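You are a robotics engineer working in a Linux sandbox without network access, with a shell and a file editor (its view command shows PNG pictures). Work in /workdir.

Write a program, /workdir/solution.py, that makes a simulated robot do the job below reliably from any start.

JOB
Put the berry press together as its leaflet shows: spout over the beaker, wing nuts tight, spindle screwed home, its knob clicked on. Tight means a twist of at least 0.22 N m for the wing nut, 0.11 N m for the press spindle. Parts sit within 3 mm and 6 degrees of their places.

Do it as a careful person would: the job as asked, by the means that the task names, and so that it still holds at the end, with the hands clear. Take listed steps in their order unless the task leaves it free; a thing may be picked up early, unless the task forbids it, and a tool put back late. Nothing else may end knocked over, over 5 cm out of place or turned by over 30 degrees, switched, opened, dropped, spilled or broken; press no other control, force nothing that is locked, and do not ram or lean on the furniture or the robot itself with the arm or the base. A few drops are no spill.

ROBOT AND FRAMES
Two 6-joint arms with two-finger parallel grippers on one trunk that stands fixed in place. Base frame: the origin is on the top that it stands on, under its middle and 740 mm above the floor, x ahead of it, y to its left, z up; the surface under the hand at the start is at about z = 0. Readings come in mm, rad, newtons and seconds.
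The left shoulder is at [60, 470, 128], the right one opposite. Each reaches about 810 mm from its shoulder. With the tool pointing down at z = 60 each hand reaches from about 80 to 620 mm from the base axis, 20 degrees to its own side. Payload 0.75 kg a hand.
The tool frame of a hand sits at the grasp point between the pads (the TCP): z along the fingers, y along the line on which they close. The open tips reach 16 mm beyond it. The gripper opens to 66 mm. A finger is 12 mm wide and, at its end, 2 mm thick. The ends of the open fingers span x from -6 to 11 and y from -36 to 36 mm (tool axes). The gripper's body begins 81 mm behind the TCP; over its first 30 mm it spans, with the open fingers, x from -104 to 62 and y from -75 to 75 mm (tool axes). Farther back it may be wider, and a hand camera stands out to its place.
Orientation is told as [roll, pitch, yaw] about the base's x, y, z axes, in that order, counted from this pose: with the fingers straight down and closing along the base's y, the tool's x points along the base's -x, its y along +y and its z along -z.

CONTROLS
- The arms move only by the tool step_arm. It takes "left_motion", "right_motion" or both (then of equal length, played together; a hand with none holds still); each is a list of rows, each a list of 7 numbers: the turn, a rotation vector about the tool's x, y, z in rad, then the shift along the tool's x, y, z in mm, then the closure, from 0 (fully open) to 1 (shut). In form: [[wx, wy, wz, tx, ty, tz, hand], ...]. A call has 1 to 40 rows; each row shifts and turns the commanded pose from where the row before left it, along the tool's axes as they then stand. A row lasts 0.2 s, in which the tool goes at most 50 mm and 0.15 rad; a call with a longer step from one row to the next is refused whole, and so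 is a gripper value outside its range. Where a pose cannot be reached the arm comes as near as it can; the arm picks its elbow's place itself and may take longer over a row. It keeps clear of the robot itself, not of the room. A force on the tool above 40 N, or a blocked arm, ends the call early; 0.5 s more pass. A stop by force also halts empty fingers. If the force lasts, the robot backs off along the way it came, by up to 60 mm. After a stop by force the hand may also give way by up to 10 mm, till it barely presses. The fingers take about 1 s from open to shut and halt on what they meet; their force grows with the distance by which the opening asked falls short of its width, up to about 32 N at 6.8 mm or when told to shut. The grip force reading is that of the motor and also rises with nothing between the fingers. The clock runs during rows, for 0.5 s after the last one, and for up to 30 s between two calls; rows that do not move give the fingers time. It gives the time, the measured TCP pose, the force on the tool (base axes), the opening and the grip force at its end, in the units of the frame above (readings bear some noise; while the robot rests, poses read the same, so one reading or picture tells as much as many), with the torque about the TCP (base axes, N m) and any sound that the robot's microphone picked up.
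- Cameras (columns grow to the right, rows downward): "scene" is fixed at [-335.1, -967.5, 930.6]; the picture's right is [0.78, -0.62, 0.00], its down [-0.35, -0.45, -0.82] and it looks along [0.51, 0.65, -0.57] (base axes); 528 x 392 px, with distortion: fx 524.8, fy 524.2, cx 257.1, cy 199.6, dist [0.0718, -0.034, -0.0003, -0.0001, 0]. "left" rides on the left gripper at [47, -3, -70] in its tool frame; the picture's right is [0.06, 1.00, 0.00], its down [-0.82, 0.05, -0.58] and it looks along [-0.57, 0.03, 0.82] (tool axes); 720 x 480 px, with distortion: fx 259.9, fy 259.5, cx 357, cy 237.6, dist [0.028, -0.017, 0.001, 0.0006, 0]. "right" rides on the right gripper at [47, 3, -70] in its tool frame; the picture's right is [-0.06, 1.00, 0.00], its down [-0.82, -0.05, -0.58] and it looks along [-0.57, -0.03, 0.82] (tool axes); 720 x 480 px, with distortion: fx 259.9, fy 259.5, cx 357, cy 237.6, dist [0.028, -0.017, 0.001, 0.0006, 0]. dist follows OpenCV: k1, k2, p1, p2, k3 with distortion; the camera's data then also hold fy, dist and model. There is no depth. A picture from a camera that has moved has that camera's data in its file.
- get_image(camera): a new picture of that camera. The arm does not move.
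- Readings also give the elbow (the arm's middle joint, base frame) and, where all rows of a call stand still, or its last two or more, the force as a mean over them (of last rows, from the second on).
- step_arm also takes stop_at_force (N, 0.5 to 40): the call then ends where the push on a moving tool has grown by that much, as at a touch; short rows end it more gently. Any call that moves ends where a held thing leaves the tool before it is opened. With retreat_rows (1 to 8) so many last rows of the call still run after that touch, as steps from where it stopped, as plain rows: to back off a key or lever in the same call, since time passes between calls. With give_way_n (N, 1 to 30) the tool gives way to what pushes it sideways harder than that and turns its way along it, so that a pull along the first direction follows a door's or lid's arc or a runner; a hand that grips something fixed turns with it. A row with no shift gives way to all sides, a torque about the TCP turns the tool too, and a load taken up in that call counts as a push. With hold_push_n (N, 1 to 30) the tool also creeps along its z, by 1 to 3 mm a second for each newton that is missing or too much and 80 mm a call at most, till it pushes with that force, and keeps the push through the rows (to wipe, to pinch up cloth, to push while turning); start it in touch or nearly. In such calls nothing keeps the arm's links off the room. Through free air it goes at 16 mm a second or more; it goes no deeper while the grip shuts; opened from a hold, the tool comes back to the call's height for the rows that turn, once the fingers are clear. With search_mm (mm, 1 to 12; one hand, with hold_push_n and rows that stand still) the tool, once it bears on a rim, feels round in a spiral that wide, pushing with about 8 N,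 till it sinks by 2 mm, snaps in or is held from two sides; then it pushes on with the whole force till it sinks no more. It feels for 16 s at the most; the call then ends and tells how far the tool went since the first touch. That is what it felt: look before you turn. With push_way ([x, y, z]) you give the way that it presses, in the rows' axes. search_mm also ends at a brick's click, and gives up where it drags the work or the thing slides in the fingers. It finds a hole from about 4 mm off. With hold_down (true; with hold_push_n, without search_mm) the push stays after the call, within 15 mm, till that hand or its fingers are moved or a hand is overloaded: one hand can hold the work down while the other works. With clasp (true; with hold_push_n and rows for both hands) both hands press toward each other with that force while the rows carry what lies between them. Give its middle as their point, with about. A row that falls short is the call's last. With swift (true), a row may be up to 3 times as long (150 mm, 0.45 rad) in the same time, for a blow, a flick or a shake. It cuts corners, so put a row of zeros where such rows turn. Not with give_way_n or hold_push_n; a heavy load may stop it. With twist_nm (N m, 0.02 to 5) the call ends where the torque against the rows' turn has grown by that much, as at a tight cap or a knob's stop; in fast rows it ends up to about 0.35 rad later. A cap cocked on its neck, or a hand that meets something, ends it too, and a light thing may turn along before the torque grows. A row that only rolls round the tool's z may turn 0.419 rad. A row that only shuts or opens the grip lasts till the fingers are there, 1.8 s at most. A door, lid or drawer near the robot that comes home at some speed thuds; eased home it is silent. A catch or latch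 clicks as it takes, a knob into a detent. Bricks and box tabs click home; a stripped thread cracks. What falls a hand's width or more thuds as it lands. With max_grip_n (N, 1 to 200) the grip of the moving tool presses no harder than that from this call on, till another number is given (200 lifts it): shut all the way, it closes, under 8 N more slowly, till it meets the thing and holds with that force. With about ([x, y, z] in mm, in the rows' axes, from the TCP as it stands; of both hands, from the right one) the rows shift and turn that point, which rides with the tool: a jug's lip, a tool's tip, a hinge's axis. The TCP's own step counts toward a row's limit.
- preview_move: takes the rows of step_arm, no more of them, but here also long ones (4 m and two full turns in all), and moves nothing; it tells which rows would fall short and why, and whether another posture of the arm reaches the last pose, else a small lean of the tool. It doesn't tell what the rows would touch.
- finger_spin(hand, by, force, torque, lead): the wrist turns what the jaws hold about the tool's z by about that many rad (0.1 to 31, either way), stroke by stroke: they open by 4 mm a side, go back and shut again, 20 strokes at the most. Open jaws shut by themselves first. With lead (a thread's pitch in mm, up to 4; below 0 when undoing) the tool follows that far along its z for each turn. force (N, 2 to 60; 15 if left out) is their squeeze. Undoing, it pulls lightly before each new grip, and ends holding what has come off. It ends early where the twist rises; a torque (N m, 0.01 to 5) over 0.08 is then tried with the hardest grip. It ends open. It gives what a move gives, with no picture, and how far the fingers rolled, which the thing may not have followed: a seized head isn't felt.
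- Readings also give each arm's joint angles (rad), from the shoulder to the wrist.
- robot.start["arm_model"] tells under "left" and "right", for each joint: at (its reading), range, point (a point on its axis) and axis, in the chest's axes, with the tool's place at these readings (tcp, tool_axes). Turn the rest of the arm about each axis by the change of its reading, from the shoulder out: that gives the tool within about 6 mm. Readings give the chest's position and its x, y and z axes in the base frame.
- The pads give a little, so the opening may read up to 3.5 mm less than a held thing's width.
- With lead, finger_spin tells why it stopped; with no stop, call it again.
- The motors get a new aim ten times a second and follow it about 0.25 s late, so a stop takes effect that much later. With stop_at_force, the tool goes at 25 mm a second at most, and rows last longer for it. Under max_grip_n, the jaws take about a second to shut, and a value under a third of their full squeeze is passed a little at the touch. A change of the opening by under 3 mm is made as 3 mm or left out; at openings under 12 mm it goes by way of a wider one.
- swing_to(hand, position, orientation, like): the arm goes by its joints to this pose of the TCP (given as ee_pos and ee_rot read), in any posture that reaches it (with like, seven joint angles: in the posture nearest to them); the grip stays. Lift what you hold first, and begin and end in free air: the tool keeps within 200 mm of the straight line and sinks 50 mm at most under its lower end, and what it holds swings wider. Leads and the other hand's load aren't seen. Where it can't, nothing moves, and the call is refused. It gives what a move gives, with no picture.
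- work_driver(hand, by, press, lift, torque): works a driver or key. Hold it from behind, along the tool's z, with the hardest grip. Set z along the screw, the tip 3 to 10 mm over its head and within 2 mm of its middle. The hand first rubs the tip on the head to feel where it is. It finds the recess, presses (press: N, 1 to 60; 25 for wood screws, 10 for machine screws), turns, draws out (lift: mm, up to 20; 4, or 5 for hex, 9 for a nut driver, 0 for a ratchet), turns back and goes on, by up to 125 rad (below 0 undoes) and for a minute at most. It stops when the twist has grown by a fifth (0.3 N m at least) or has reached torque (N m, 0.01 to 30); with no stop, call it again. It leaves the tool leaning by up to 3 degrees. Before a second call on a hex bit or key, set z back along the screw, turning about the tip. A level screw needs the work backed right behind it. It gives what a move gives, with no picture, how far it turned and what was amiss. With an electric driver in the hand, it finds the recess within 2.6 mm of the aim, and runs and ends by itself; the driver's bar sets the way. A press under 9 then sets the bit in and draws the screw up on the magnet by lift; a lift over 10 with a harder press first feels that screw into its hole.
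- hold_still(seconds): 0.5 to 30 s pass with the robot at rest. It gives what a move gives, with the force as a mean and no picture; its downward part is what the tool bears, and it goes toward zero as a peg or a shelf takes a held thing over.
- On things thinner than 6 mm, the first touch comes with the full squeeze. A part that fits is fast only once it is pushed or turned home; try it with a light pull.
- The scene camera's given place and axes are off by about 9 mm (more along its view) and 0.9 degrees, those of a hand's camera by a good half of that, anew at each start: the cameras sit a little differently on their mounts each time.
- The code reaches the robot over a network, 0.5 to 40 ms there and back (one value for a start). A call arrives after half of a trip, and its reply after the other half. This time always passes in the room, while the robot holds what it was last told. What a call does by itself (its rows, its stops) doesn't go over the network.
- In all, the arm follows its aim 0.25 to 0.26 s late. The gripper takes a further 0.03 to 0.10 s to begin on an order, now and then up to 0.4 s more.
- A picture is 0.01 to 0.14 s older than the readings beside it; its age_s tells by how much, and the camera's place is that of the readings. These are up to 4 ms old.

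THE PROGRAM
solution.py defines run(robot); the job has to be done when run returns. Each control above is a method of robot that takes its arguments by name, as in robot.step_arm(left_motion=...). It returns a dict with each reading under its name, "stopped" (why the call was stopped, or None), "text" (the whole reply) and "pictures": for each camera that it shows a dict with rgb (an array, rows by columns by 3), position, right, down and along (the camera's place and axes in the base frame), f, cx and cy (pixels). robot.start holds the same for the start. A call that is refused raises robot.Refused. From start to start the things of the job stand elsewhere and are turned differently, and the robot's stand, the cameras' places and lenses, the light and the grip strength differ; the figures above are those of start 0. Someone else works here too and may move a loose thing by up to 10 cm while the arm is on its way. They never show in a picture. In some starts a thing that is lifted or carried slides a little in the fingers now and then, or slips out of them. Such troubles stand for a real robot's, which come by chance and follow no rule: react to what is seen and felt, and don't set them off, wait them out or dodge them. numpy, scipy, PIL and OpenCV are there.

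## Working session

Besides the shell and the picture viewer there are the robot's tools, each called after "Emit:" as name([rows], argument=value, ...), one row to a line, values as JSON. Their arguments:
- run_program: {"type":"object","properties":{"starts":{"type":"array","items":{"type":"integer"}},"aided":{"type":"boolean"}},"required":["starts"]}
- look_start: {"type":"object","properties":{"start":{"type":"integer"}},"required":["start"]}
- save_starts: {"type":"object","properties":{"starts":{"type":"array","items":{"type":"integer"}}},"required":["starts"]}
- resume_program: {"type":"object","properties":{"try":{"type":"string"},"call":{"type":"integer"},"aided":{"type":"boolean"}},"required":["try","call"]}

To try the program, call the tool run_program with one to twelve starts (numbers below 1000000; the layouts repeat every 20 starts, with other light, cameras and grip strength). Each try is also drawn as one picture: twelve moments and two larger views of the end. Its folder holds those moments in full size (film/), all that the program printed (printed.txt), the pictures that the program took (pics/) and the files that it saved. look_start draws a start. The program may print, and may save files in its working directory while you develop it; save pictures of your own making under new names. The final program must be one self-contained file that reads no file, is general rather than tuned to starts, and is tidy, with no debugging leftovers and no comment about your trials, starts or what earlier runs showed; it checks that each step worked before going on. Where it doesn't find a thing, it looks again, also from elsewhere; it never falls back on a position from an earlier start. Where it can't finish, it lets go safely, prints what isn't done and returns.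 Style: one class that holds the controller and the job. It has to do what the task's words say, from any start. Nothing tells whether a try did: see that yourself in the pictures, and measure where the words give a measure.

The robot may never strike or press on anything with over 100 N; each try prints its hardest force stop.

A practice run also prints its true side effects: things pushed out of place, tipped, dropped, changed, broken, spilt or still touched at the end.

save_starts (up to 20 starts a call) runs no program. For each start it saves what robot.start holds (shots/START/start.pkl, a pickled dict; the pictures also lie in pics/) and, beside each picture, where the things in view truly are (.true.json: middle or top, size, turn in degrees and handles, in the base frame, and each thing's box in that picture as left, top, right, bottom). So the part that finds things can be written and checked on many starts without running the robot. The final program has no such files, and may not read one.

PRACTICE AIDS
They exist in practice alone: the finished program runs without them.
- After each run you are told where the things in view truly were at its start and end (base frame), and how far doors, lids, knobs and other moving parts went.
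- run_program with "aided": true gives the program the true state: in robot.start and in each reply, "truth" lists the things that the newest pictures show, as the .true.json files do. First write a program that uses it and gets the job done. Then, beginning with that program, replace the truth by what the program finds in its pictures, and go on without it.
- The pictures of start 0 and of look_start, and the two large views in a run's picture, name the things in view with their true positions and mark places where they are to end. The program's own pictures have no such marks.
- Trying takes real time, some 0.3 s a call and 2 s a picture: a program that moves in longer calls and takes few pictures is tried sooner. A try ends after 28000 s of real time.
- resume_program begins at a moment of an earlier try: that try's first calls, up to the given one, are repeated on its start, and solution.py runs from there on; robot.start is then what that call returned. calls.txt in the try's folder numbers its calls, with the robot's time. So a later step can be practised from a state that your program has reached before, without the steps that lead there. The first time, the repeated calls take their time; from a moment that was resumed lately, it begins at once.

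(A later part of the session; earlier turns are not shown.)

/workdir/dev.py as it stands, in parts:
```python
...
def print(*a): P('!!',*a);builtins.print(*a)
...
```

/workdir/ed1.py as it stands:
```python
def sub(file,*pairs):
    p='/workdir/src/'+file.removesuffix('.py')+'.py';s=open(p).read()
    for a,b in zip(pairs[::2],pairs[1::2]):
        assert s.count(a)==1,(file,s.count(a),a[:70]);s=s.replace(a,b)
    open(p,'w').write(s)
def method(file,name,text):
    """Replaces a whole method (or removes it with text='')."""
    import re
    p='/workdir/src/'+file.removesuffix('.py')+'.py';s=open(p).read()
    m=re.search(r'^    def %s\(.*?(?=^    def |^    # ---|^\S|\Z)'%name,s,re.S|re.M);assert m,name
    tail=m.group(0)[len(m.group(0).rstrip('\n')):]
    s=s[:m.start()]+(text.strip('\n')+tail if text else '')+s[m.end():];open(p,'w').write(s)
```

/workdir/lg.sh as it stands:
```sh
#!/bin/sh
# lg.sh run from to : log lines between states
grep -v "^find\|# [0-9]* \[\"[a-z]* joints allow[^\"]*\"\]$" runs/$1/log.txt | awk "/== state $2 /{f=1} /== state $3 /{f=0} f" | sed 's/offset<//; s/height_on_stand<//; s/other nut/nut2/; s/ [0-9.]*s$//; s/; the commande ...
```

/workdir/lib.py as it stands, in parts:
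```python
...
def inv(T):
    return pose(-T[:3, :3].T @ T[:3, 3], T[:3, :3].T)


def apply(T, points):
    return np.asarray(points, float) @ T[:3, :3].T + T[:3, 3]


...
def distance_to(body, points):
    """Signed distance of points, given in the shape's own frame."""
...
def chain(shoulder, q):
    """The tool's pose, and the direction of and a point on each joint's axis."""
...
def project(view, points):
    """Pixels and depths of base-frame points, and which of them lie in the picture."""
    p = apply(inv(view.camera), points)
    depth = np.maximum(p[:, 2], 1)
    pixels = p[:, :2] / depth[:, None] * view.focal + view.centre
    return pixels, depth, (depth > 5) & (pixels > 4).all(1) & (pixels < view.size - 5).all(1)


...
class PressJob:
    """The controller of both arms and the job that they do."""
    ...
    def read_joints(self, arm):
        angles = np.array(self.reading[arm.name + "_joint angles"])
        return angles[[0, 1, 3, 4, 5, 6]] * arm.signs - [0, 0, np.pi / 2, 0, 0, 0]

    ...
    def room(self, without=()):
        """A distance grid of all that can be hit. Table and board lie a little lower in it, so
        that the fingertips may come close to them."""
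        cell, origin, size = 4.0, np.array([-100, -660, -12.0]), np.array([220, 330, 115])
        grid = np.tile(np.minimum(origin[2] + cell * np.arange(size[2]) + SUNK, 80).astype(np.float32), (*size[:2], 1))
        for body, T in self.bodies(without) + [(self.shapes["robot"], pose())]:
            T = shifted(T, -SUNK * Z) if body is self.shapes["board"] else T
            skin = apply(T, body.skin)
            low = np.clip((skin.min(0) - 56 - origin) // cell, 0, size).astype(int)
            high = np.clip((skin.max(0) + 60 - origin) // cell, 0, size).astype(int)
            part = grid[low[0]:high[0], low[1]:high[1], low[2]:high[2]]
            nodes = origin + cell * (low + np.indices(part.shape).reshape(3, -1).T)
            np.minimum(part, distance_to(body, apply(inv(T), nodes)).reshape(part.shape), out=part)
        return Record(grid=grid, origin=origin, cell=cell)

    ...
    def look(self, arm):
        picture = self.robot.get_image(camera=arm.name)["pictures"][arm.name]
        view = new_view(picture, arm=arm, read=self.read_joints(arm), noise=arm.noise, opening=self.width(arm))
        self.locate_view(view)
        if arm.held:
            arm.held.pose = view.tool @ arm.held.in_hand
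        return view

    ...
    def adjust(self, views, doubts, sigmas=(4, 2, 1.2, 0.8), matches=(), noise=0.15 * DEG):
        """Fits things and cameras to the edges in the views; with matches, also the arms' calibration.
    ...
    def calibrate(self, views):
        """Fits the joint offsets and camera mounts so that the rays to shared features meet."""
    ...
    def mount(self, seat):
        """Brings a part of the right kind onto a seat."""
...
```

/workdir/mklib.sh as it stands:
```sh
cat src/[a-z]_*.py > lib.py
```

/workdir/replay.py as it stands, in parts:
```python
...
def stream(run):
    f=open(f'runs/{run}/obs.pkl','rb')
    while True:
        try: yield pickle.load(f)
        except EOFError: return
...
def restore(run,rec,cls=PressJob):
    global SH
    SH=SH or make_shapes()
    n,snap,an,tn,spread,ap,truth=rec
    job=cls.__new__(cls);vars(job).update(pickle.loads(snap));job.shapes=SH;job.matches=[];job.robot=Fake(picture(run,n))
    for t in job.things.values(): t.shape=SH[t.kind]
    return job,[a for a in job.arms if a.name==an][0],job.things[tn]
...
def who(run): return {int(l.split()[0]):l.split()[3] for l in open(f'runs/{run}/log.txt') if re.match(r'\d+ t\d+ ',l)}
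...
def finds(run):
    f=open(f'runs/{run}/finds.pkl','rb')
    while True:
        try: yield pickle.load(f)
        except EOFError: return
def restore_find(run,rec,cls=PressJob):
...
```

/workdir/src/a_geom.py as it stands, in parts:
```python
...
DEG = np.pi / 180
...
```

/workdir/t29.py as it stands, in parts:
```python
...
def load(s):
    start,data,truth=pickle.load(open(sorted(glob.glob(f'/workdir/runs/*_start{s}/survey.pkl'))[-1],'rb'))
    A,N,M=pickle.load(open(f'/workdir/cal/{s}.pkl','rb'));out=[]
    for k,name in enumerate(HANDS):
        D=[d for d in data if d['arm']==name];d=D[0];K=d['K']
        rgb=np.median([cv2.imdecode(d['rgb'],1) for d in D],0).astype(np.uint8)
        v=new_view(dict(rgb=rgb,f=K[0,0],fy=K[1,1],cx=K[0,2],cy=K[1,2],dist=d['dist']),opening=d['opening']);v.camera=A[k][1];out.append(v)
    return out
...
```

```bash
cd /workdir; ls -la runs/028_start32 | head -30; cat runs/028_start32/printed.txt | tail; cat runs/028_start32/log.txt | tail -20; tail -3 runs/028_start32/replies.txt | cut -c1-300; tail -3 runs/028_start32/calls.txt; dmesg 2>/dev/null | tail -5; cat /sys/fs/cgroup/memory.events /sys/fs/cgroup/memory.max /sys/fs/cgroup/memory.peak 2>/dev/null; free -m; df -h /workdir | tail -1
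```

```text
total 1768
drwxr-xr-x  4 agent agent    4096 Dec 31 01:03 .
drwxr-xr-x 67 agent agent    4096 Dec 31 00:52 ..
-rw-r--r--  1 agent agent     881 Jan  1  1970 calls.txt
drwxr-xr-x  2 agent agent    4096 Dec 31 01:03 film
-rw-r--r--  1 agent agent 1526791 Jan  1  1970 film.png
-rw-r--r--  1 agent agent  140957 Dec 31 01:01 finds.pkl
-rw-r--r--  1 agent agent     772 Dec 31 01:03 log.txt
-rw-r--r--  1 agent agent       0 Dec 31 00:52 obs.pkl
drwxr-xr-x  2 agent agent    4096 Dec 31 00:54 pics
-rw-r--r--  1 agent agent       0 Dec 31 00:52 printed.txt
-rw-r--r--  1 agent agent    6931 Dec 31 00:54 replies.txt
-rw-r--r--  1 agent agent  105853 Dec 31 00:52 solution.py
find board 0.61 44s (array([334.5,  79.2,   4.6]), 0)
find leaflet 0.64 44s (array([619. , 371.4, 133.8]), 2)
find stand 0.61 61s (array([329.3,  80. , 108.9]), 0)
find bar 0.66 47s (array([ 319.2, -156.8,   20.3]), 1)
find basket 0.63 16s (array([ 414.7, -103.7,   44.3]), 0)
find beaker 0.67 8s (array([236. , 364.6,  30.4]), 1)
find block 0.69 22s (array([420.2, 395.4,  25.1]), 2)
find disc 0.68 8s (array([243.7, 268. ,  21.2]), 1)
find pan 0.66 65s (array([388.6, 277.4,  20.9]), 0)
find plate 0.60 10s (array([494.8, 102.2,  37.9]), 14)
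find knob 0.62 8s (array([ 181.1, -183.4,   19.2]), 15)
find nut 0.61 60s (array([205.5,   0.4,  17.4]), 92)
find other nut 0.60 38s (array([ 253.3, -104.1,   17.3]), 84)
find spindle 0.52 94s (array([325.4, 422.5,  20.2]), 81)
44 step_arm {'right_motion': 27} 84.7 [297.6, -235.5, 349.1] [-0.019, -0.225, -0.775] F [-1.7, -3.6, -2.6] T [0.13, -0.06, 0.09] w 66.0 0.0 ["right joints allow a turn about the tool's z of: [1.396, -4.538]"]
45 get_image {'camera': 'right'} None None None F None T None w None None 
46 step_arm {'right_motion': 13} 88.7 [269.3, -419.5, 321.3] [0.129, 0.136, 0.028] F [3.6, 1.6, 3.6] T [-0.02, 0.02, -0.04] w 66.0 0.1 ["right joints allow a turn about the tool's z of: [2.793, -3.142]"]
44 84.7 s step_arm
45 84.7 s get_image
46 88.7 s step_arm
               total        used        free      shared  buff/cache   available
Mem:            3984         332        3597          13         284        3652
Swap:              0           0           0
/dev/vda        252G  5.1G   77G   7% /
```

```bash
cd /workdir && for s in 32 34 35 36 37 38 39; do echo "$s $(stat -c '%w' runs/028_start$s/log.txt | cut -c12-19) $(stat -c '%y' runs/028_start$s/log.txt | cut -c12-19) $(tail -1 runs/028_start$s/log.txt|cut -c1-60)"; done; ps aux --sort=-rss | head -8 | cut -c1-200
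```

```text
32 00:52:13 01:03:10 find spindle 0.52 94s (array([325.4, 422.5,  20.2]), 81)
34 00:52:13 01:42:30 real 3017
35 00:52:35 01:49:54 real 3438
36 00:52:36 01:41:28 real 2933
37 00:52:32 01:47:56 real 3324
38 00:52:13 02:04:28 real 4335
39 00:52:11 01:46:14 real 3243
USER       PID %CPU %MEM    VSZ   RSS TTY      STAT START   TIME COMMAND
root         1  0.2  0.3  67436 14248 ?        S<Ll Dec30   3:57 /process_api --firecracker-init --addr 0.0.0.0:2024 --max-ws-buffer-size 32768 --block-local-connections --log-vsock-port 5002 --contro
agent    10764  0.0  0.1   7112  4236 ?        R    02:05   0:00 ps aux --sort=-rss
agent      435  0.0  0.0   6008  3496 ?        Ss   Dec30   0:00 bash /dev/fd/3
agent    10766  0.0  0.0   7696  3392 ?        S    02:05   0:00 cut -c1-200
agent    10765  0.0  0.0   7696  3344 ?        S    02:05   0:00 head -8
agent    10698  0.0  0.0   6008  3240 ?        S    02:05   0:00 bash /dev/fd/3
```

```bash
cd /workdir && cat > e8.py <<'E'
from ed1 import *
sub('g_plan','''            part = grid[low[0]:high[0], low[1]:high[1], low[2]:high[2]]
            nodes = origin + cell * (low + np.indices(part.shape).reshape(3, -1).T)
            np.minimum(part, distance_to(body, apply(inv(T), nodes)).reshape(part.shape), out=part)
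''','''            layer = apply(inv(T), origin + cell * (low + np.indices([1, *(high - low)[1:]]).reshape(3, -1).T))
            for k, part in enumerate(grid[low[0]:high[0], low[1]:high[1], low[2]:high[2]]):
                np.minimum(part, distance_to(body, layer + k * cell * T[0, :3]).reshape(part.shape), out=part)
''')
E
cp lib.py lib_old.py; python3 e8.py; sh mklib.sh; cat > t53.py <<'E'
import os;os.environ['OMP_NUM_THREADS']='1'
import resource
from replay import *
import lib_old
rec=next(stream('028_start34'));job,arm,th=restore('028_start34',rec)
t0=time.time();a=job.room();print(time.time()-t0,resource.getrusage(0).ru_maxrss//1024)
t0=time.time();b=lib_old.PressJob.room(job);print(time.time()-t0,resource.getrusage(0).ru_maxrss//1024,abs(a.grid-b.grid).max())
E
python3 t53.py; sh lg.sh 028_start38 1 8 165 | grep -v "^ roll\| sits \|tighten_nut" | cut -c1-165
```

```text
0.9318931102752686 179
1.655794620513916 668 0.0
== state 1 pan call 104 real 970
plan left cost 0.43 w 7.8 pick lean 5 place lean 5 halfway False
107 t305 l take pan sc 0.66/492 w23.6 at [326.3 167.6 20.7] tilt 0.9 err [-5.7 4.6 0.7] tilt 0
109 t307 l take pan sc 0.60/508 w23.6 at [326.8 167.6 21.1] tilt 0.8 err [-5.2 4.6 1.1] tilt 0
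113 t313 l track pan sc 0.60/450 w7.2 at [325.5 168.8 58.6] tilt 0.8 err [-4.5 4.8 0.6] tilt 0 slid 0.7mm 0.3deg
 # 114 ['heard: thud', 'stopped in row 27 (left hand): the held thing left the tool']
!! The pan needs another try: the left arm was stopped: stopped in row 27 (left hand): the held thing left the tool
plan left cost 0.47 w 7.8 pick lean 10 place lean 5 halfway False
127 t361 l take pan sc 0.65/502 w24.4 at [316. 142.6 24.7] tilt 4.9 err [-5. 5.6 0.7] tilt 6
129 t364 l take pan sc 0.59/511 w24.4 at [316.2 142.2 24.7] tilt 5.1 err [-4.8 5.2 0.7] tilt 6
134 t371 l track pan sc 0.60/448 w7.2 at [314.6 143.6 62.5] tilt 4.5 err [-4.4 4.6 0.5] tilt 5 slid 1.4mm 0.3deg
138 t394 l track pan sc 0.59/448 w7.2 off [1.4 -4.3 26.2] tilt 0.4 yaw -0 | st 0.51/169 err [0.8 -0.4 1.2] tilt 1 slid 1.5mm 0.3deg
140 t395 l track pan sc 0.60/448 w7.2 off [-0.9 -0.2 14.3] tilt 0.4 yaw -0 | st 0.54/167 err [0.3 -0.4 0.4] tilt 0 slid 1.5mm 0.3deg
142 t398 l track pan sc 0.61/449 w7.2 off [0.5 0. 3.8] tilt 0.2 yaw -0 | st 0.56/206 err [-0.2 -0.2 0.8] tilt 0 slid 1.5mm 0.3deg
144 t400 l track pan sc 0.59/448 w7.2 off [0.9 0.5 0.9] tilt 0.1 yaw -0 | st 0.54/213 err [0. -0.8 0.9] tilt 0 slid 1.5mm 0.3deg
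== state 2 disc call 148 real 1156
plan left cost 0.38 w 22 pick lean 10 place lean 10 halfway False
151 t416 l take disc sc 0.32/534 w38.0 at [133.9 143.1 21.5] tilt 3.5 err [-2.1 -4.9 0.5] tilt 0
153 t418 l take disc sc 0.29/603 w38.0 at [134.1 142.5 20.9] tilt 5.0 err [-1.9 -5.5 -0.1] tilt 0
157 t425 l track disc sc 0.28/528 w20.4 at [134.4 144.4 59.2] tilt 10.9 err [-2.6 -5.6 -0.8] tilt 0 slid 1.2mm 5.8deg
159 t430 l track disc sc 0.56/610 w20.4 off [-0.7 -6.3 33.1] tilt 5.6 yaw 118 | st 0.58/191 err [0.1 0.6 -0. ] tilt 10 slid 7.9mm 2.1deg
161 t433 l track disc sc 0.68/606 w20.4 off [-0.2 -1.1 21. ] tilt 3.9 yaw 118 | st 0.61/180 err [-0.3 -0.2 0.7] tilt 4 slid 8.2mm 4.2deg
163 t436 l track disc sc 0.68/605 w20.4 off [-0.6 -0.1 20.3] tilt 0.3 yaw 120 | st 0.58/205 err [-0.2 -0.7 0.9] tilt 1 slid 8.2mm 3.9deg
165 t438 l track disc sc 0.70/605 w20.4 off [0.2 -0.2 10.7] tilt 0.1 yaw 119 | st 0.57/176 err [0.6 -0.8 0.4] tilt 1 slid 8.2mm 3.9deg
167 t440 l track disc sc 0.68/608 w20.4 off [-0.2 0.3 -0.3] tilt 0.4 yaw 120 | st 0.53/164 err [0. -0.3 0.4] tilt 0 slid 8.2mm 3.6deg
== state 3 basket call 171 real 1237
plan right cost 0.05 w 5.4 pick lean 5 place lean 5 halfway False
175 t462 r take basket sc 0.43/475 w21.6 at [356.7 -213.2 45. ] tilt 0.5 err [-6.3 2.8 1. ] tilt 0
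177 t465 r take basket sc 0.36/436 w21.6 at [356.8 -213.5 45. ] tilt 0.8 err [-6.2 2.5 1. ] tilt 0
181 t471 r track basket sc 0.45/304 w5.6 at [354.7 -216. 84.5] tilt 1.1 err [-5.3 3. 0.5] tilt 0 slid 1.5mm 1.7deg
184 t483 r track basket sc 0.42/324 w5.6 off [7.1 -0.9 34.6] tilt 3.2 yaw 137 | st 0.57/77 err [-0.2 0.4 0.9] tilt 3 slid 4.3mm 3.2deg
186 t486 r track basket sc 0.39/321 w5.6 off [-0.8 0.2 12.3] tilt 0.3 yaw 136 | st 0.58/72 err [-0.3 0.1 0.7] tilt 0 slid 4.3mm 3.1deg
188 t488 r track basket sc 0.33/354 w5.6 off [-0.9 0.8 3.8] tilt 1.0 yaw 129 | st 0.58/70 err [-0.7 0.3 -2.8] tilt 0 slid 7.1mm 6.7deg
190 t490 r track basket sc 0.17/150 w5.6 off [-2.8 -4.3 -10.2] tilt 14.0 yaw 152 | st 0.59/70 err [3.1 1.3 -18.8] tilt 1 slid 23.2mm 20.5deg
!! The basket needs another try: the basket has slipped in the fingers
plan right cost 0.05 w 5.4 pick lean 1 place lean 1 halfway False
210 t565 r take basket sc 0.45/384 w21.6 at [355.9 -217.7 43.7] tilt 0.9 err [-5.1 2.3 -0.3] tilt 0
212 t568 r take basket sc 0.39/437 w21.6 at [355.9 -217.2 45. ] tilt 0.6 err [-5.1 2.8 1. ] tilt 0
216 t574 r track basket sc 0.49/367 w6.8 at [355.2 -214.6 84.5] tilt 0.6 err [-4.8 2.4 1.5] tilt 0 slid 0.8mm 0.3deg
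219 t588 r track basket sc 0.47/376 w6.4 off [3.3 -2.2 35.9] tilt 1.4 yaw -140 | st 0.51/161 err [0.1 1.2 1.3] tilt 1 slid 1.5mm 5.4deg
221 t590 r track basket sc 0.44/375 w6.4 off [0.9 -0. 12.4] tilt 0.3 yaw -132 | st 0.51/151 err [0.4 0.3 0.7] tilt 0 slid 1.5mm 3.4deg
223 t593 r track basket sc 0.42/333 w6.4 off [0.4 0.5 1. ] tilt 0.4 yaw -130 | st 0.53/147 err [0.8 0.2 0.3] tilt 1 slid 1.7mm 5.4deg
225 t595 r track basket sc 0.43/335 w6.4 off [0.4 0.5 0.4] tilt 0.4 yaw -138 | st 0.53/146 err [0.8 0.4 0.7] tilt 0 slid 2.0mm 3.5deg
== state 4 plate call 229 real 1529
plan right cost 0.02 w 23.6 pick lean 4 place lean 5 halfway False
232 t614 r take plate sc 0.63/245 w39.6 at [420.4 -332.5 40.3] tilt 0.8 err [-6.6 2.5 0.3] tilt 0
234 t616 r take plate sc 0.55/266 w39.6 at [420.8 -332.2 41. ] tilt 1.4 err [-6.2 2.8 1. ] tilt 0
238 t622 r track plate sc 0.53/219 w22.4 at [419.3 -332.3 80.2] tilt 0.4 err [-5.7 2.7 0.2] tilt 0 slid 1.5mm 1.3deg
 # 239 ['stopped in row 5 (right hand): the held thing left the tool']
!! The plate needs another try: the right arm was stopped: stopped in row 5 (right hand): the held thing left the tool
plan right cost 0.02 w 23.6 pick lean 5 place lean 5 halfway False
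252 t661 r take plate sc 0.62/241 w40.0 at [415.5 -322.4 40.4] tilt 0.8 err [-6.5 2.6 0.4] tilt 0
254 t663 r take plate sc 0.63/253 w40.0 at [415.8 -322.3 40.7] tilt 0.4 err [-6.2 2.7 0.7] tilt 0
 # 257 ['stopped in row 7 (right hand): the held thing left the tool']
!! The plate needs another try: the right arm was stopped: stopped in row 7 (right hand): the held thing left the tool
plan right cost 0.03 w 23.6 pick lean 4 place lean 5 halfway False
271 t707 r take plate sc 0.58/247 w40.0 at [416.3 -323.1 40.5] tilt 1.2 err [-5.7 1.9 0.5] tilt 0
273 t709 r take plate sc 0.56/261 w40.0 at [416.4 -323.1 40.7] tilt 1.3 err [-5.6 1.9 0.7] tilt 0
277 t716 r track plate sc 0.52/233 w22.8 at [414.6 -321.9 79.4] tilt 1.8 err [-5.4 3.1 0.4] tilt 0 slid 0.8mm 0.5deg
279 t724 r track plate sc 0.54/232 w22.8 off [1.1 -2.6 60.5] tilt 0.5 yaw 91 | st 0.55/143 err [-0.4 1.5 0.6] tilt 1 slid 0.8mm 0.6deg
281 t726 r track plate sc 0.56/233 w22.8 off [-0.7 0.8 52.5] tilt 0.4 yaw 90 | st 0.60/131 err [0.1 1.7 0.6] tilt 2 slid 0.9mm 0.5deg
283 t727 r track plate sc 0.61/236 w22.8 off [0.3 0.2 48.9] tilt 1.4 yaw 88 | st 0.57/137 err [0.6 0.7 1. ] tilt 1 slid 1.5mm 1.9deg
285 t730 r track plate sc 0.60/238 w22.8 off [1.2 0.2 38.6] tilt 0.3 yaw 88 | st 0.55/132 err [0.7 1.1 1.7] tilt 0 slid 1.7mm 2.4deg
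287 t732 r track plate sc 0.54/233 w22.8 off [0.3 0.9 31.1] tilt 1.2 yaw 89 | st 0.56/120 err [0.4 0.9 1.2] tilt 0 slid 1.2mm 0.8deg
289 t736 r track plate sc 0.38/243 w22.8 off [0.7 0.4 -0.2] tilt 1.3 yaw 90 | st 0.58/89 err [-0.3 0.8 -0.1] tilt 1 slid 0.6mm 1.4deg
== state 5 bar call 293 real 1751
plan right cost 0.15 w 29.6 pick lean 10 place lean 10 halfway False
296 t752 r take bar sc 0.68/236 w45.6 at [264. -342. 21.4] tilt 0.3 err [-6. 3. 1.4] tilt 0
298 t755 r take bar sc 0.64/241 w45.6 at [263.9 -342.2 21.3] tilt 0.2 err [-6.1 2.8 1.3] tilt 0
303 t762 r track bar sc 0.60/233 w29.6 at [261.4 -343.7 58. ] tilt 2.0 err [-6.6 2.3 1. ] tilt 0 slid 1.5mm 1.3deg
305 t769 r track bar sc 0.60/233 w29.6 off [1.8 -1.4 44.7] tilt 1.1 yaw 180 | st 0.56/126 err [-0.5 2.1 -0.1] tilt 1 slid 1.5mm 0.3deg
307 t772 r track bar sc 0.60/233 w29.6 off [-0.9 0.6 38.9] tilt 0.5 yaw -180 | st 0.61/106 err [-1.2 2. 0. ] tilt 0 slid 1.4mm 0.1deg
309 t774 r track bar sc 0.61/233 w29.6 off [0.5 -0. 38.2] tilt 0.7 yaw -180 | st 0.63/115 err [-0.8 2.6 0.3] tilt 0 slid 1.5mm 0.5deg
311 t776 r track bar sc 0.60/233 w29.6 off [-0.6 1. 25.7] tilt 0.3 yaw -180 | st 0.63/112 err [-0.9 2.4 0.8] tilt 0 slid 1.5mm 0.3deg
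313 t778 r track bar sc 0.61/233 w29.6 off [-0.7 0.2 15.9] tilt 0.4 yaw 180 | st 0.61/120 err [-0.1 1.4 0. ] tilt 0 slid 1.5mm 0.4deg
315 t781 r track bar sc 0.58/225 w29.6 off [-1.8 0.2 0.4] tilt 0.2 yaw 180 | st 0.55/126 err [-0.1 1.1 0.5] tilt 0 slid 1.6mm 0.4deg
== state 6 nut call 319 real 1840
plan right cost 3.38 w 40 pick lean 45 place lean 40 halfway True
322 t826 r take nut sc 0.56/129 w55.6 at [143.9 -146. 17.7] tilt 89.0 err [-8.1 3. 0.7] tilt 90
324 t829 r take nut sc 0.56/152 w55.6 at [142.3 -147. 18.7] tilt 88.9 err [-9.7 2. 1.7] tilt 90
!! The nut needs another try: the fingers missed the nut
plan right cost 3.69 w 40 pick lean 51 place lean 40 halfway True
340 t906 r take nut2 sc 0.53/123 w55.6 at [320. -297.8 16.6] tilt 90.2 err [-4. 2.2 -0.4] tilt 90
342 t908 r take nut2 sc 0.55/148 w55.6 at [321. -298.2 16.8] tilt 90.3 err [-3. 1.8 -0.2] tilt 90
347 t916 r track nut2 sc 0.63/155 w38.4 at [321. -297.8 56.4] tilt 90.7 err [-3. 1.2 0.4] tilt 90 slid 2.0mm 0.4deg
 # 348 ['stopped in row 11 (right hand): the held thing left the tool']
!! The nut needs another try: the right arm was stopped: stopped in row 11 (right hand): the held thing left the tool
plan right cost 3.66 w 40 pick lean 28 place lean 60 halfway True
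362 t995 r take nut2 sc 0.54/110 w55.6 at [306.5 -294.2 16.5] tilt 92.5 err [-5.5 4.8 -0.5] tilt 90
364 t997 r take nut2 sc 0.52/147 w55.6 at [306.6 -294.1 16.9] tilt 91.5 err [-5.4 4.9 -0.1] tilt 90
!! The nut needs another try: the fingers missed the nut
drew back by [-5.1 11.2 43.3] axis [0.2 0.5 0.9]
plan right cost 3.79 w 40 pick lean 43 place lean 50 halfway True
381 t1084 r take nut sc 0.55/113 w56.0 at [160.8 -153.8 16.8] tilt 91.3 err [-9.2 2.2 -0.2] tilt 90
383 t1086 r take nut sc 0.51/147 w56.0 at [160.9 -154.3 17.6] tilt 90.1 err [-9.1 1.7 0.6] tilt 90
387 t1092 r track nut sc 0.53/156 w38.4 at [161.5 -155.4 55.8] tilt 90.7 err [-7.5 1.6 -0.2] tilt 90 slid 0.9mm 1.6deg
389 t1103 r track nut sc 0.58/163 w38.4 at [393.2 -236.5 58.8] tilt 0.3 err [-4.8 0.5 -2.2] tilt 2 slid 0.9mm 3.3deg
391 t1106 r track nut sc 0.60/161 w38.4 at [391.3 -237.2 29.2] tilt 0.4 err [-5.7 -0.2 -1.8] tilt 2 slid 1.0mm 3.3deg
395 t1112 r set_down nut sc 0.63/114 w55.6 at [392.6 -237.2 17.6] tilt 1.7 err [-5.4 -0.2 -2.4] tilt 0
plan right cost 0.97 w 16.4 pick lean 24 place lean 25 halfway False
398 t1147 r take nut sc 0.61/97 w32.4 at [391. -234.2 18.2] tilt 2.2 err [-7. 2.8 -1.8] tilt 0
400 t1149 r take nut sc 0.59/117 w32.4 at [391.2 -234.2 19.1] tilt 2.3 err [-6.8 2.8 -0.9] tilt 0
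404 t1155 r track nut sc 0.62/127 w15.6 at [391. -234.8 59.1] tilt 2.9 err [-7. 2.2 0.1] tilt 1 slid 2.2mm 1.0deg
406 t1162 r track nut sc 0.49/127 w15.6 off [-0.6 -2.5 23.2] tilt 0.6 yaw -30 | st 0.37/44 err [0.4 2.2 1.3] tilt 1 slid 2.3mm 0.8deg
408 t1164 r track nut sc 0.52/127 w15.6 off [-0.7 -0.7 14. ] tilt 0.2 yaw -30 | st 0.50/30 err [0.3 1.7 1.2] tilt 1 slid 2.4mm 0.7deg
410 t1166 r track nut sc 0.52/127 w15.6 off [0.9 0.3 9.6] tilt 0.7 yaw -30 | st 0.53/20 err [-0.4 0.9 0.8] tilt 1 slid 2.5mm 0.8deg
412 t1168 r track nut sc 0.51/127 w15.6 off [0.1 0.6 5. ] tilt 0.4 yaw -30 | st 0.54/19 err [0. 1. 1.2] tilt 2 slid 2.6mm 0.7deg
414 t1170 r track nut sc 0.52/126 w15.6 off [-0.3 0.4 1.6] tilt 1.3 yaw -31 | st 0.49/21 err [-0.6 0.9 1.7] tilt 0 slid 2.5mm 2.2deg
 # 456 ['stopped in row 17 (left hand): the torque grew by the amount asked']
== state 7 nut call 467 real 2923
plan right cost 7.25 w 11 pick lean 11 place lean 10 halfway True
471 t1368 r take nut2 sc 0.55/97 w26.4 at [299.8 -307.8 16.5] tilt 90.4 err [-6.2 4.2 -1.5] tilt 90
473 t1370 r take nut2 sc 0.52/117 w26.4 at [299.8 -308. 16.5] tilt 90.2 err [-6.2 4. -1.5] tilt 90
478 t1378 r track nut2 sc 0.58/98 w10.4 at [300.1 -309.6 58.3] tilt 95.4 err [-5.9 4.4 1.3] tilt 93 slid 1.8mm 5.4deg
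480 t1383 r track nut2 sc 0.58/97 w10.4 at [305.9 -351.2 55.6] tilt 90.8 err [-7.1 2.8 0.6] tilt 88 slid 1.7mm 5.6deg
482 t1386 r track nut2 sc 0.50/96 w10.4 at [306.6 -351.5 27.7] tilt 88.2 err [-6.4 2.5 0.7] tilt 87 slid 1.6mm 3.9deg
486 t1392 r set_down nut2 sc 0.53/101 w27.6 at [308. -351.3 17.1] tilt 89.2 err [-7. 2.7 0.1] tilt 90
plan right cost 3.05 w 40 pick lean 39 place lean 50 halfway True
489 t1411 r take nut2 sc 0.54/116 w55.6 at [310.7 -350.5 16.2] tilt 92.9 err [-4.3 3.5 -0.8] tilt 90
491 t1413 r take nut2 sc 0.52/149 w55.6 at [311.6 -350.5 16.5] tilt 92.4 err [-3.4 3.5 -0.5] tilt 90
496 t1420 r track nut2 sc 0.56/152 w37.6 at [309.5 -346.9 56.7] tilt 93.3 err [-2.5 3.1 -0.3] tilt 91 slid 2.3mm 13.1deg
498 t1432 r track nut2 sc 0.58/159 w37.6 at [389.8 -267.2 56.9] tilt 5.7 err [-4.2 0.8 -2.1] tilt 6 slid 2.6mm 14.0deg
500 t1434 r track nut2 sc 0.57/157 w37.6 at [393.2 -266.3 29.4] tilt 1.5 err [-4.8 0.7 -1.6] tilt 1 slid 2.7mm 15.6deg
504 t1442 r set_down nut2 sc 0.54/122 w55.6 at [394.1 -266.5 18. ] tilt 2.5 err [-4.9 0.5 -2. ] tilt 0
plan right cost 0.31 w 16.4 pick lean 3 place lean 1 halfway False
507 t1453 r take nut2 sc 0.53/106 w32.8 at [393. -264.2 18.7] tilt 2.1 err [-6. 2.8 -1.3] tilt 0
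509 t1455 r take nut2 sc 0.50/140 w32.8 at [393.4 -263.6 20.6] tilt 2.0 err [-5.6 3.4 0.6] tilt 0
513 t1461 r track nut2 sc 0.50/146 w15.6 at [392.9 -264.1 60.8] tilt 1.4 err [-5.1 2.9 0.8] tilt 0 slid 1.8mm 0.5deg
515 t1467 r track nut2 sc 0.47/143 w15.6 off [2. -3.6 22.1] tilt 1.8 yaw -30 | st 0.55/289 err [-0.9 2.2 0. ] tilt 1 slid 2.0mm 1.4deg
517 t1469 r track nut2 sc 0.46/145 w15.6 off [0.3 -0.6 10.1] tilt 0.7 yaw -30 | st 0.54/298 err [-0. 2.7 -0. ] tilt 2 slid 2.1mm 1.3deg
519 t1472 r track nut2 sc 0.45/147 w15.6 off [0.6 -0.8 9.3] tilt 0.9 yaw -30 | st 0.52/302 err [0.4 2.3 0.2] tilt 3 slid 2.2mm 1.0deg
521 t1479 r track nut2 sc 0.48/139 w15.6 off [0.1 0.7 1. ] tilt 1.9 yaw -30 | st 0.54/312 err [0.5 2. 0.9] tilt 0 slid 1.9mm 2.3deg
523 t1482 r track nut2 sc 0.51/134 w15.6 off [-0.1 0.6 0.9] tilt 1.9 yaw -30 | st 0.54/314 err [0.4 1.9 0.8] tilt 0 slid 1.8mm 4.5deg
 # 566 ['stopped in row 12 (right hand): the torque grew by the amount asked']
```

```bash
cd /workdir && grep "^find" runs/028_start38/log.txt | cut -c1-80; awk '($1>=323 && $1<=329)||($1>=363 && $1<=369)' runs/028_start38/replies.txt | cut -c1-210; python3 - <<'E'
import cv2,numpy as np
ims=[cv2.imread(f'runs/028_start38/o{n:04d}.jpg') for n in (151,324,364,188)]
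cv2.imwrite('v/a.png',np.vstack([np.hstack(ims[:2]),np.hstack(ims[2:])]))
E
```

```text
find board 0.51 33s (array([270., -31.,   2.]), 0)
find leaflet 0.59 43s (array([549.2, 279.1, 131.1]), 1)
find stand 0.42 67s (array([267. , -32.5, 110.4]), 1)
find bar 0.66 43s (array([ 261.8, -340.8,   20.8]), 1)
find basket 0.52 11s (array([ 353.9, -212. ,   43.1]), 1)
find beaker 0.42 20s (array([164.4, 296.1,  34.1]), 1)
find block 0.61 19s (array([351.1, 278.7,  25.7]), 1)
find disc 0.54 14s (array([128.3, 147. ,  24. ]), 8)
find pan 0.55 57s (array([321.2, 161.4,  21.3]), 1)
find plate 0.49 9s (array([ 417.4, -329.8,   40.7]), 1)
find knob 0.46 8s (array([ 237. , -188.3,   22.4]), 7)
find nut 0.51 60s (array([ 143.3, -145.5,   20.9]), 84)
find other nut 0.56 38s (array([ 315.2, -295.2,   16.9]), 90)
find spindle 0.46 62s (array([287.7, 274.9,  22.9]), 79)
find stand 0.46 1s (array([269.1, -32.7, 109.5]), 1)
find beaker 0.61 1s (array([163.5, 300.5,  31.4]), 1)
find knob 0.38 3s (array([ 239. , -190.9,   21.2]), 10)
find spindle 0.47 1s (array([288.5, 279.5,  23.2]), 80)
find pan 0.68 3s (array([312.4, 138.6,  25.7]), 6)
find basket 0.46 1s (array([ 355.3, -217.2,   44.1]), 1)
find plate 0.51 1s (array([ 417.1, -322.7,   39.5]), 0)
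find plate 0.51 0s (array([ 416.5, -323.6,   40.6]), 1)
find nut 0.52 6s (array([ 162.8, -154.4,   20.1]), 93)
find other nut 0.55 4s (array([ 305.5, -297.2,   17.5]), 88)
find other nut 0.51 3s (array([ 299.3, -310.8,   18.6]), 89)
find spindle 0.43 4s (array([267.3, 281.1,  22.3]), 79)
323 step_arm {'right_motion': 7} 828.7 [118.2, -132.5, 43.3] [0.037, -0.89, 0.328] F [-1.3, 0.1, 2.6] T [-0.05, -0.08, -0.1] w 55.6 0.1 ["right joints allow a turn about the tool's z of: [0.524, -5.411]"]
324 get_image {'camera': 'right'} None None None F None T None w None None 
325 step_arm {'right_motion': 4} 830.4 [122.4, -130.9, 37.2] [0.037, -0.89, 0.325] F [0.1, -2.1, 1.9] T [-0.02, -0.03, -0.15] w 55.6 0.0 ["right joints allow a turn about the tool's z of: [0.524, -5.411]"]
326 step_arm {'right_motion': 4, 'max_grip_n': 25} 833.3 [122.7, -130.6, 36.7] [0.035, -0.89, 0.326] F [0.5, -3.0, 1.6] T [-0.02, -0.01, -0.05] w 0.0 0.0 ["right joints allow a turn about the tool's z of: [0.52
327 step_arm {'right_motion': 2, 'max_grip_n': 200} 835.1 [123.0, -130.1, 36.8] [0.035, -0.89, 0.326] F [1.1, -3.0, 0.8] T [0.03, -0.02, 0.04] w 55.6 0.0 ["right joints allow a turn about the tool's z of: [0.52
328 step_arm {'right_motion': 8} 839.0 [91.0, -139.5, 66.6] [0.037, -0.895, 0.321] F [0.6, -0.2, -4.8] T [0.08, 0.08, 0.13] w 55.6 0.0 ["right joints allow a turn about the tool's z of: [0.698, -5.411]"]
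329 step_arm {'right_motion': 2, 'max_grip_n': 200} 844.3 [90.7, -138.8, 67.9] [0.047, -0.895, 0.311] F [-1.2, 1.2, -2.3] T [-0.02, 0.02, -0.04] w 65.6 0.2 ["right joints allow a turn about the tool's z of: [0.
363 step_arm {'right_motion': 7} 997.0 [325.4, -276.4, 38.8] [-0.073, 0.566, 1.18] F [0.8, -0.1, 1.8] T [-0.04, 0.11, -0.02] w 55.6 0.1 ["right joints allow a turn about the tool's z of: [3.316, -2.618]"]
364 get_image {'camera': 'right'} None None None F None T None w None None 
365 step_arm {'right_motion': 5} 998.9 [323.2, -281.4, 30.0] [-0.08, 0.546, 1.18] F [4.4, 4.4, -1.3] T [-0.07, 0.11, -0.05] w 55.6 0.0 ["right joints allow a turn about the tool's z of: [3.316, -2.618]"]
366 step_arm {'right_motion': 4, 'max_grip_n': 25} 1001.9 [324.0, -282.4, 30.4] [-0.084, 0.546, 1.177] F [2.4, 2.4, -2.9] T [-0.07, 0.04, -0.01] w 0.0 1.1 ["right joints allow a turn about the tool's z of: [3.3
367 step_arm {'right_motion': 2, 'max_grip_n': 200} 1003.6 [324.0, -282.5, 30.5] [-0.084, 0.546, 1.177] F [3.0, 2.8, -2.3] T [-0.09, 0.03, 0.01] w 55.6 0.0 ["right joints allow a turn about the tool's z of: [3.
368 step_arm {'right_motion': 8} 1007.9 [332.5, -261.5, 69.7] [-0.091, 0.541, 1.168] F [-0.7, 0.2, -2.6] T [0.05, -0.09, 0.06] w 55.6 0.1 ["right joints allow a turn about the tool's z of: [3.316, -2.618]"]
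369 step_arm {'right_motion': 8} 1015.6 [326.9, -251.3, 113.3] [-0.094, 0.538, 1.159] F [0.1, -0.2, -3.3] T [0.08, -0.1, 0.04] w 55.6 0.1 ["right joints allow a turn about the tool's z of: [3.316, -2.618]"]
```

View /workdir/v/a.png

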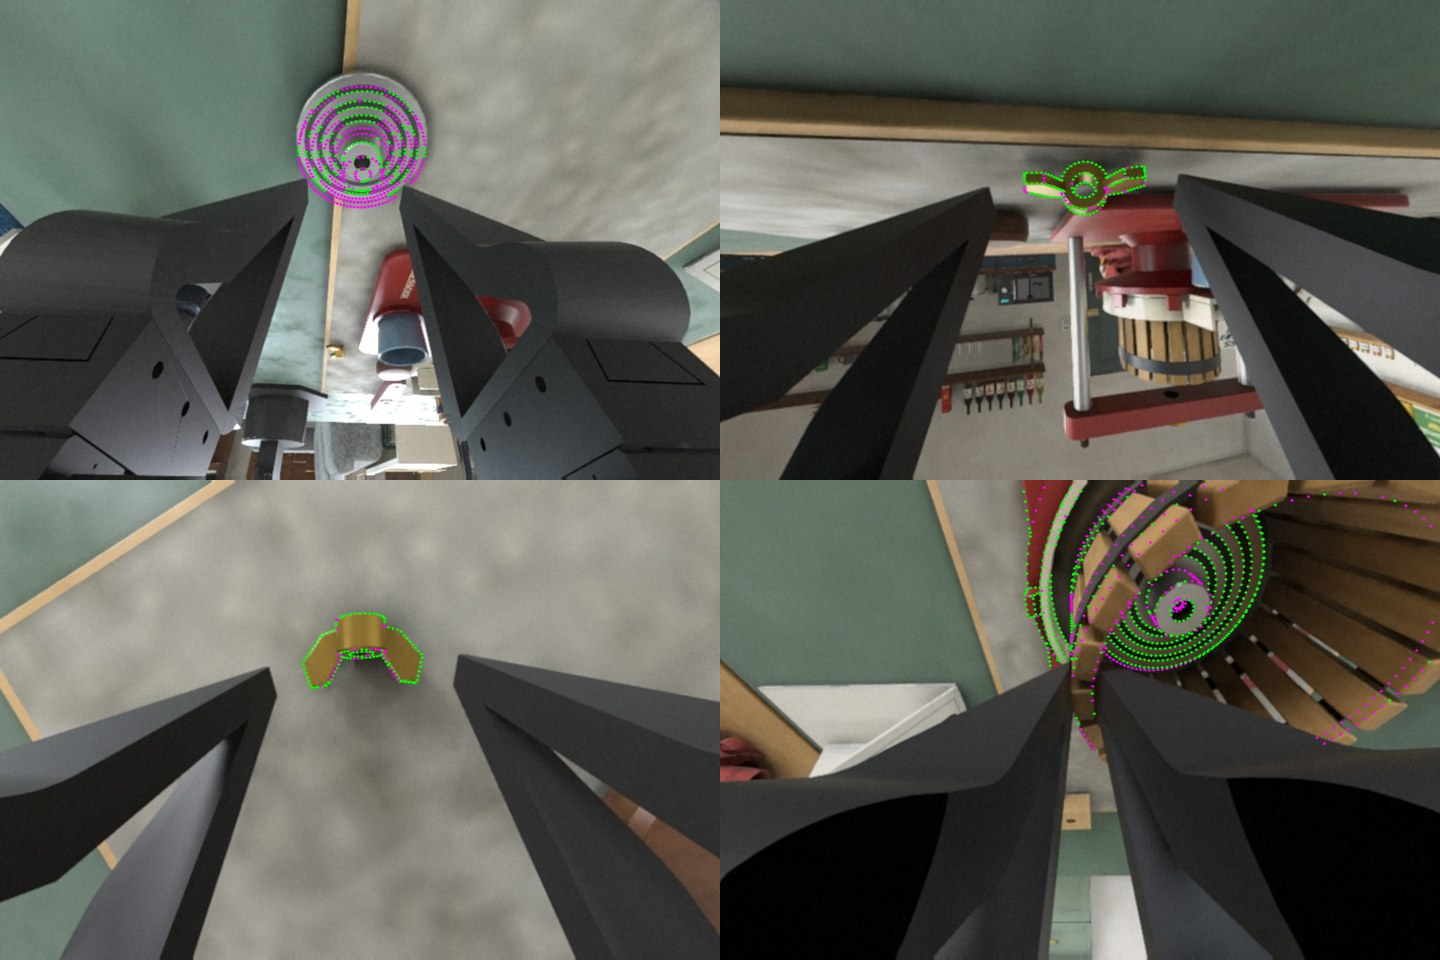

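```bash
cd /workdir && cat > t54.py <<'E'
import os;os.environ['OMP_NUM_THREADS']='1'
from replay import *
rows=[]
for run in ['028_start38','028_start34','028_start35','028_start36','028_start37','028_start39','027_start40','027_start42']:
    W=who(run);row=[]
    for side in ('left','right'):
        for rec in stream(run):
            if rec[2]==side and W.get(rec[0])=='take' and rec[3] in('nut','other nut','bar','beaker','spindle','disc'):
                job,arm,th=restore(run,rec);v=job.look(arm);o=v.opening
                if side=='left': print(run,end=' ')
                print(side,'mount',arm.mount[:3,3],'off',arm.offsets/DEG,end=' ')
                for s in (-1,1):
                    pts=apply(v.tool,[[x,s*o/2,16.5] for x in (-2,8)]+[[19,s*o/2,-35],[-16,s*o/2,-35]]);px=project(v,pts)[0]
                    c=px[:2].mean(0).astype(int);im=cv2.resize(v.rgb[c[1]-20:c[1]+20,c[0]-20:c[0]+20,::-1],None,fx=5,fy=5,interpolation=cv2.INTER_CUBIC)
                    im=(255*(im/255.)**.6).astype(np.uint8);q=((px-c+20+.5)*5).astype(int)
                    cv2.polylines(im,[q[[3,0,1,2]]],False,(0,0,255),1,cv2.LINE_AA);row.append(im)
                break
    print();rows.append(np.hstack(row))
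cv2.imwrite('v/a.png',np.hstack([np.vstack(rows[:4]),np.vstack(rows[4:])]))
E
python3 t54.py
```

```text
028_start38 left mount [ 49.3  -1.3 -87.1] off [ 1.7  0.2  0.4 -2.6  2.3  1. ] right mount [ 38.4   0.2 -61.6] off [-1.6  0.3  0.5  4.8  0.9 -0.4] 
028_start34 left mount [ 49.1  -0.6 -79.5] off [ 0.4 -0.2  0.2 -0.1  1.7  1.3] right mount [ 49.2   3.5 -75.7] off [-0.5 -0.2  0.   1.7  1.1  0.9] 
028_start35 left mount [ 43.6  -2.9 -65.6] off [ 0.7 -0.  -0.1 -1.4  2.5 -0.9] right mount [ 52.3   4.8 -70.5] off [ 1.1 -0.2  0.1 -2.4  0.3  2. ] 
028_start36 left mount [ 41.4  -0.2 -68. ] off [ 0.3  0.1 -0.4  1.   1.9  3.4] right mount [ 46.6   6.  -73.4] off [-0.1 -0.   0.2  1.8 -1.4  4.4] 
028_start37 left mount [ 53.5  -4.  -71.7] off [-0.8  0.1  0.1  2.8  0.5  2.3] right mount [ 48.6   0.3 -72.7] off [-0.8  0.1 -0.2  2.2  0.5  0.2] 
028_start39 left mount [ 44.9   0.8 -69.5] off [ 1.1  0.2 -0.6 -3.7  1.   0.6] right mount [ 52.5   5.6 -77.2] off [-0.4  0.  -0.2 -0.5  1.8  1.5] 
027_start40 left mount [ 46.7  -0.6 -71. ] off [-0.1  0.1  0.1  0.2 -0.6 -0.7] right mount [ 52.7   7.1 -73.9] off [-1.3  0.  -0.3  2.7  0.6  0.8] 
027_start42 left mount [ 49.9  -6.5 -77.1] off [ 2.4 -0.1  0.1 -5.7 -0.3 -0.9] right mount [ 42.8  -1.2 -75.1] off [-0.2  0.1  0.   0.2 -1.2  2.2] 
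```

View /workdir/v/a.png

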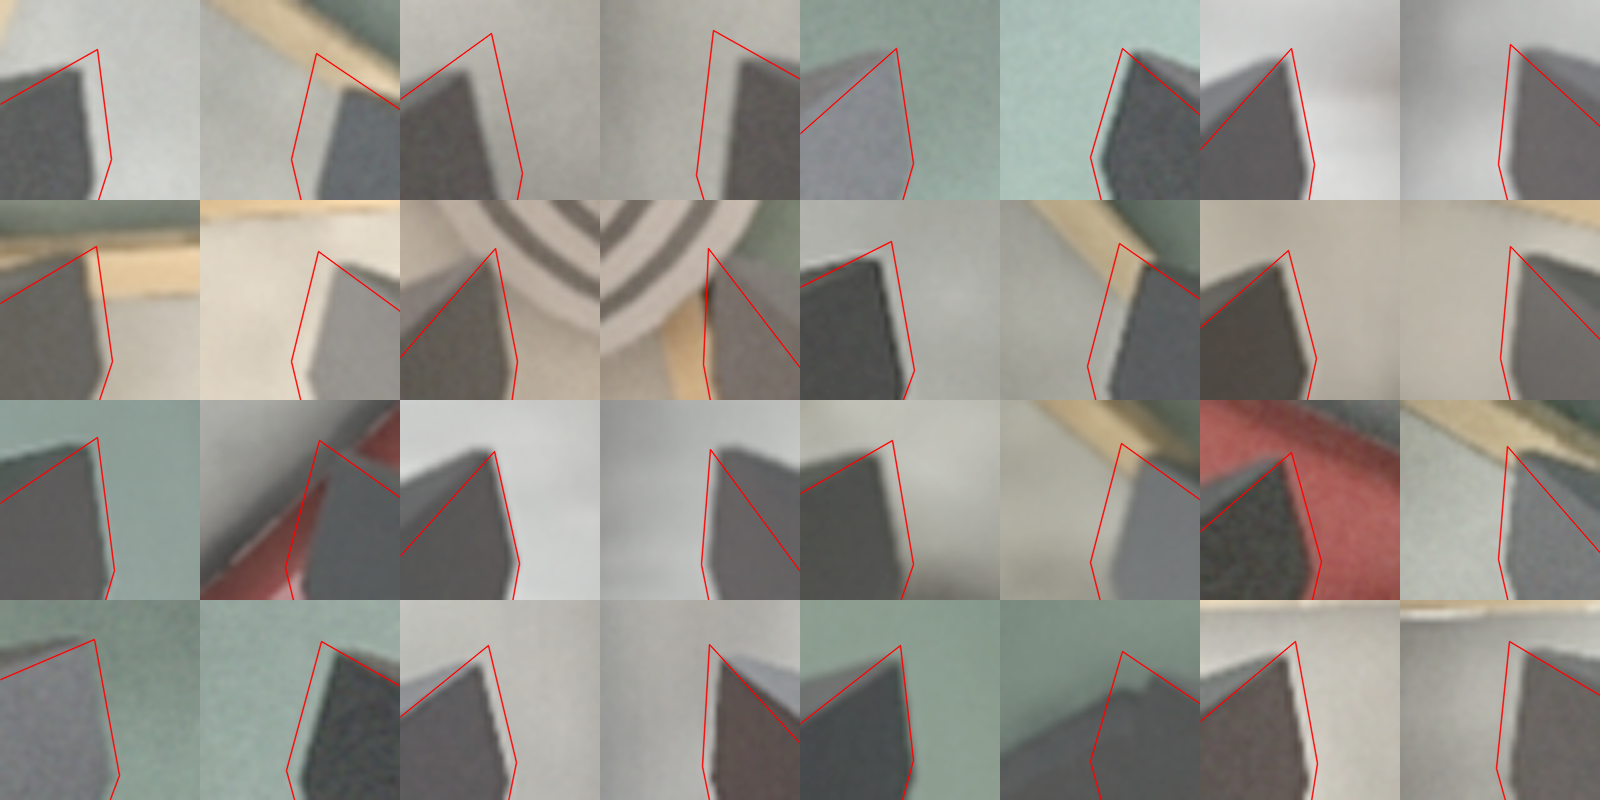

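```bash
cd /workdir && cat > t55.py <<'E'
import os;os.environ['OMP_NUM_THREADS']='1'
from replay import *
np.set_printoptions(precision=2)
def one(run):
    rec=next(stream(run));job,arm,th=restore(run,rec);out=run
    for a in job.arms:
        p=json.load(open(f'runs/{run}/pics/000_{a.name}.json'));out+=f" {chain(a.shoulder,job.read_joints(a))[0][:3,3]-job.reading[a.name+'_ee_pos']} f {p['f']} {p['dist'][:2]}"
    out+=str([v for k,v in job.reading.items() if 'chest p' in k])
    rec=next(finds(run));job,th,views,a=restore_find(run,rec);t0=time.time()
    out+=f"\n    first {[a.mount[:3,3] for a in job.arms]}"
    job.calibrate(views);out+=f"\n    again {[a.mount[:3,3] for a in job.arms]} matches {len(job.matches)} rays {sum(len(m.a) for m in job.matches)} cross {sum(len(m.a) for m in job.matches if m.first.arm is not m.second.arm)}"
    job.adjust(views, [], (2,1,.8), job.matches, noise=0.1 * DEG);out+=f"\n    again {[a.mount[:3,3] for a in job.arms]}"
    return out
from multiprocessing import Pool
with Pool(2) as p:
    for r in p.imap(one,['028_start38','028_start34','028_start35','028_start36','027_start40','027_start42']): print(r)
E
python3 t55.py
```

```text
028_start38 [-0.12  0.29 -0.43] f 259.9 [0.028, -0.017] [-0.05  0.6  -0.28] f 259.9 [0.028, -0.017][[0.1, -0.1, 128.1]]
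    first [array([ 48.27,  -2.11, -81.04]), array([ 38.8 ,   0.64, -59.56])]
    again [array([ 47.85,  -2.6 , -82.27]), array([ 38.62,   0.3 , -60.03])] matches 66 rays 2980 cross 147
    again [array([ 47.84,  -2.77, -82.84]), array([ 38.66,   0.21, -59.92])]
028_start34 [-0.06  0.08 -0.16] f 259.9 [0.028, -0.017] [-0.25 -0.08 -0.12] f 259.9 [0.028, -0.017][[0.2, -0.2, 127.9]]
    first [array([ 48.41,  -1.37, -77.4 ]), array([ 48.85,   4.12, -73.56])]
    again [array([ 48.21,  -1.3 , -77.36]), array([ 48.97,   4.22, -73.06])] matches 74 rays 3036 cross 358
    again [array([ 48.15,  -1.35, -77.34]), array([ 49.06,   4.33, -72.89])]
028_start35 [-0.25  0.01  0.3 ] f 259.9 [0.028, -0.017] [-0.53 -0.06 -0.28] f 259.9 [0.028, -0.017][[-0.0, 0.0, 128.2]]
    first [array([ 43.3 ,  -3.18, -65.44]), array([ 51.68,   4.99, -69.44])]
    again [array([ 43.11,  -3.19, -65.27]), array([ 51.93,   4.81, -69.21])] matches 71 rays 2691 cross 220
    again [array([ 42.99,  -3.22, -65.04]), array([ 52.06,   4.75, -69.13])]
028_start36 [ 0.02 -0.02 -0.49] f 259.9 [0.028, -0.017] [ 0.09 -0.39  0.11] f 259.9 [0.028, -0.017][[-0.1, 0.1, 127.9]]
    first [array([ 40.72,  -0.36, -66.63]), array([ 46.86,   6.43, -72.23])]
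    again [array([ 40.8 ,  -0.36, -66.83]), array([ 46.87,   6.55, -72.23])] matches 76 rays 2968 cross 338
    again [array([ 40.83,  -0.38, -66.75]), array([ 46.91,   6.58, -72.22])]
027_start40 [0.  0.3 0. ] f 259.9 [0.028, -0.017] [-0.17 -0.21 -0.3 ] f 259.9 [0.028, -0.017][[-0.0, 0.0, 127.8]]
    first [array([ 46.05,  -0.74, -68.82]), array([ 52.95,   6.88, -70.58])]
    again [array([ 45.99,  -0.93, -68.77]), array([ 52.36,   7.16, -70.52])] matches 75 rays 3028 cross 307
    again [array([ 45.84,  -1.05, -68.69]), array([ 52.16,   7.19, -70.36])]
027_start42 [-0.05 -0.02 -0.25] f 259.9 [0.028, -0.017] [-0.03 -0.53 -0.25] f 259.9 [0.028, -0.017][[-0.1, -0.1, 128.0]]
    first [array([ 49.48,  -6.79, -73.99]), array([ 42.09,  -0.16, -72.21])]
    again [array([ 49.23,  -6.92, -73.98]), array([ 42.34,  -0.22, -72.26])] matches 78 rays 3437 cross 418
    again [array([ 49.17,  -6.99, -73.88]), array([ 42.45,  -0.16, -72.22])]
```

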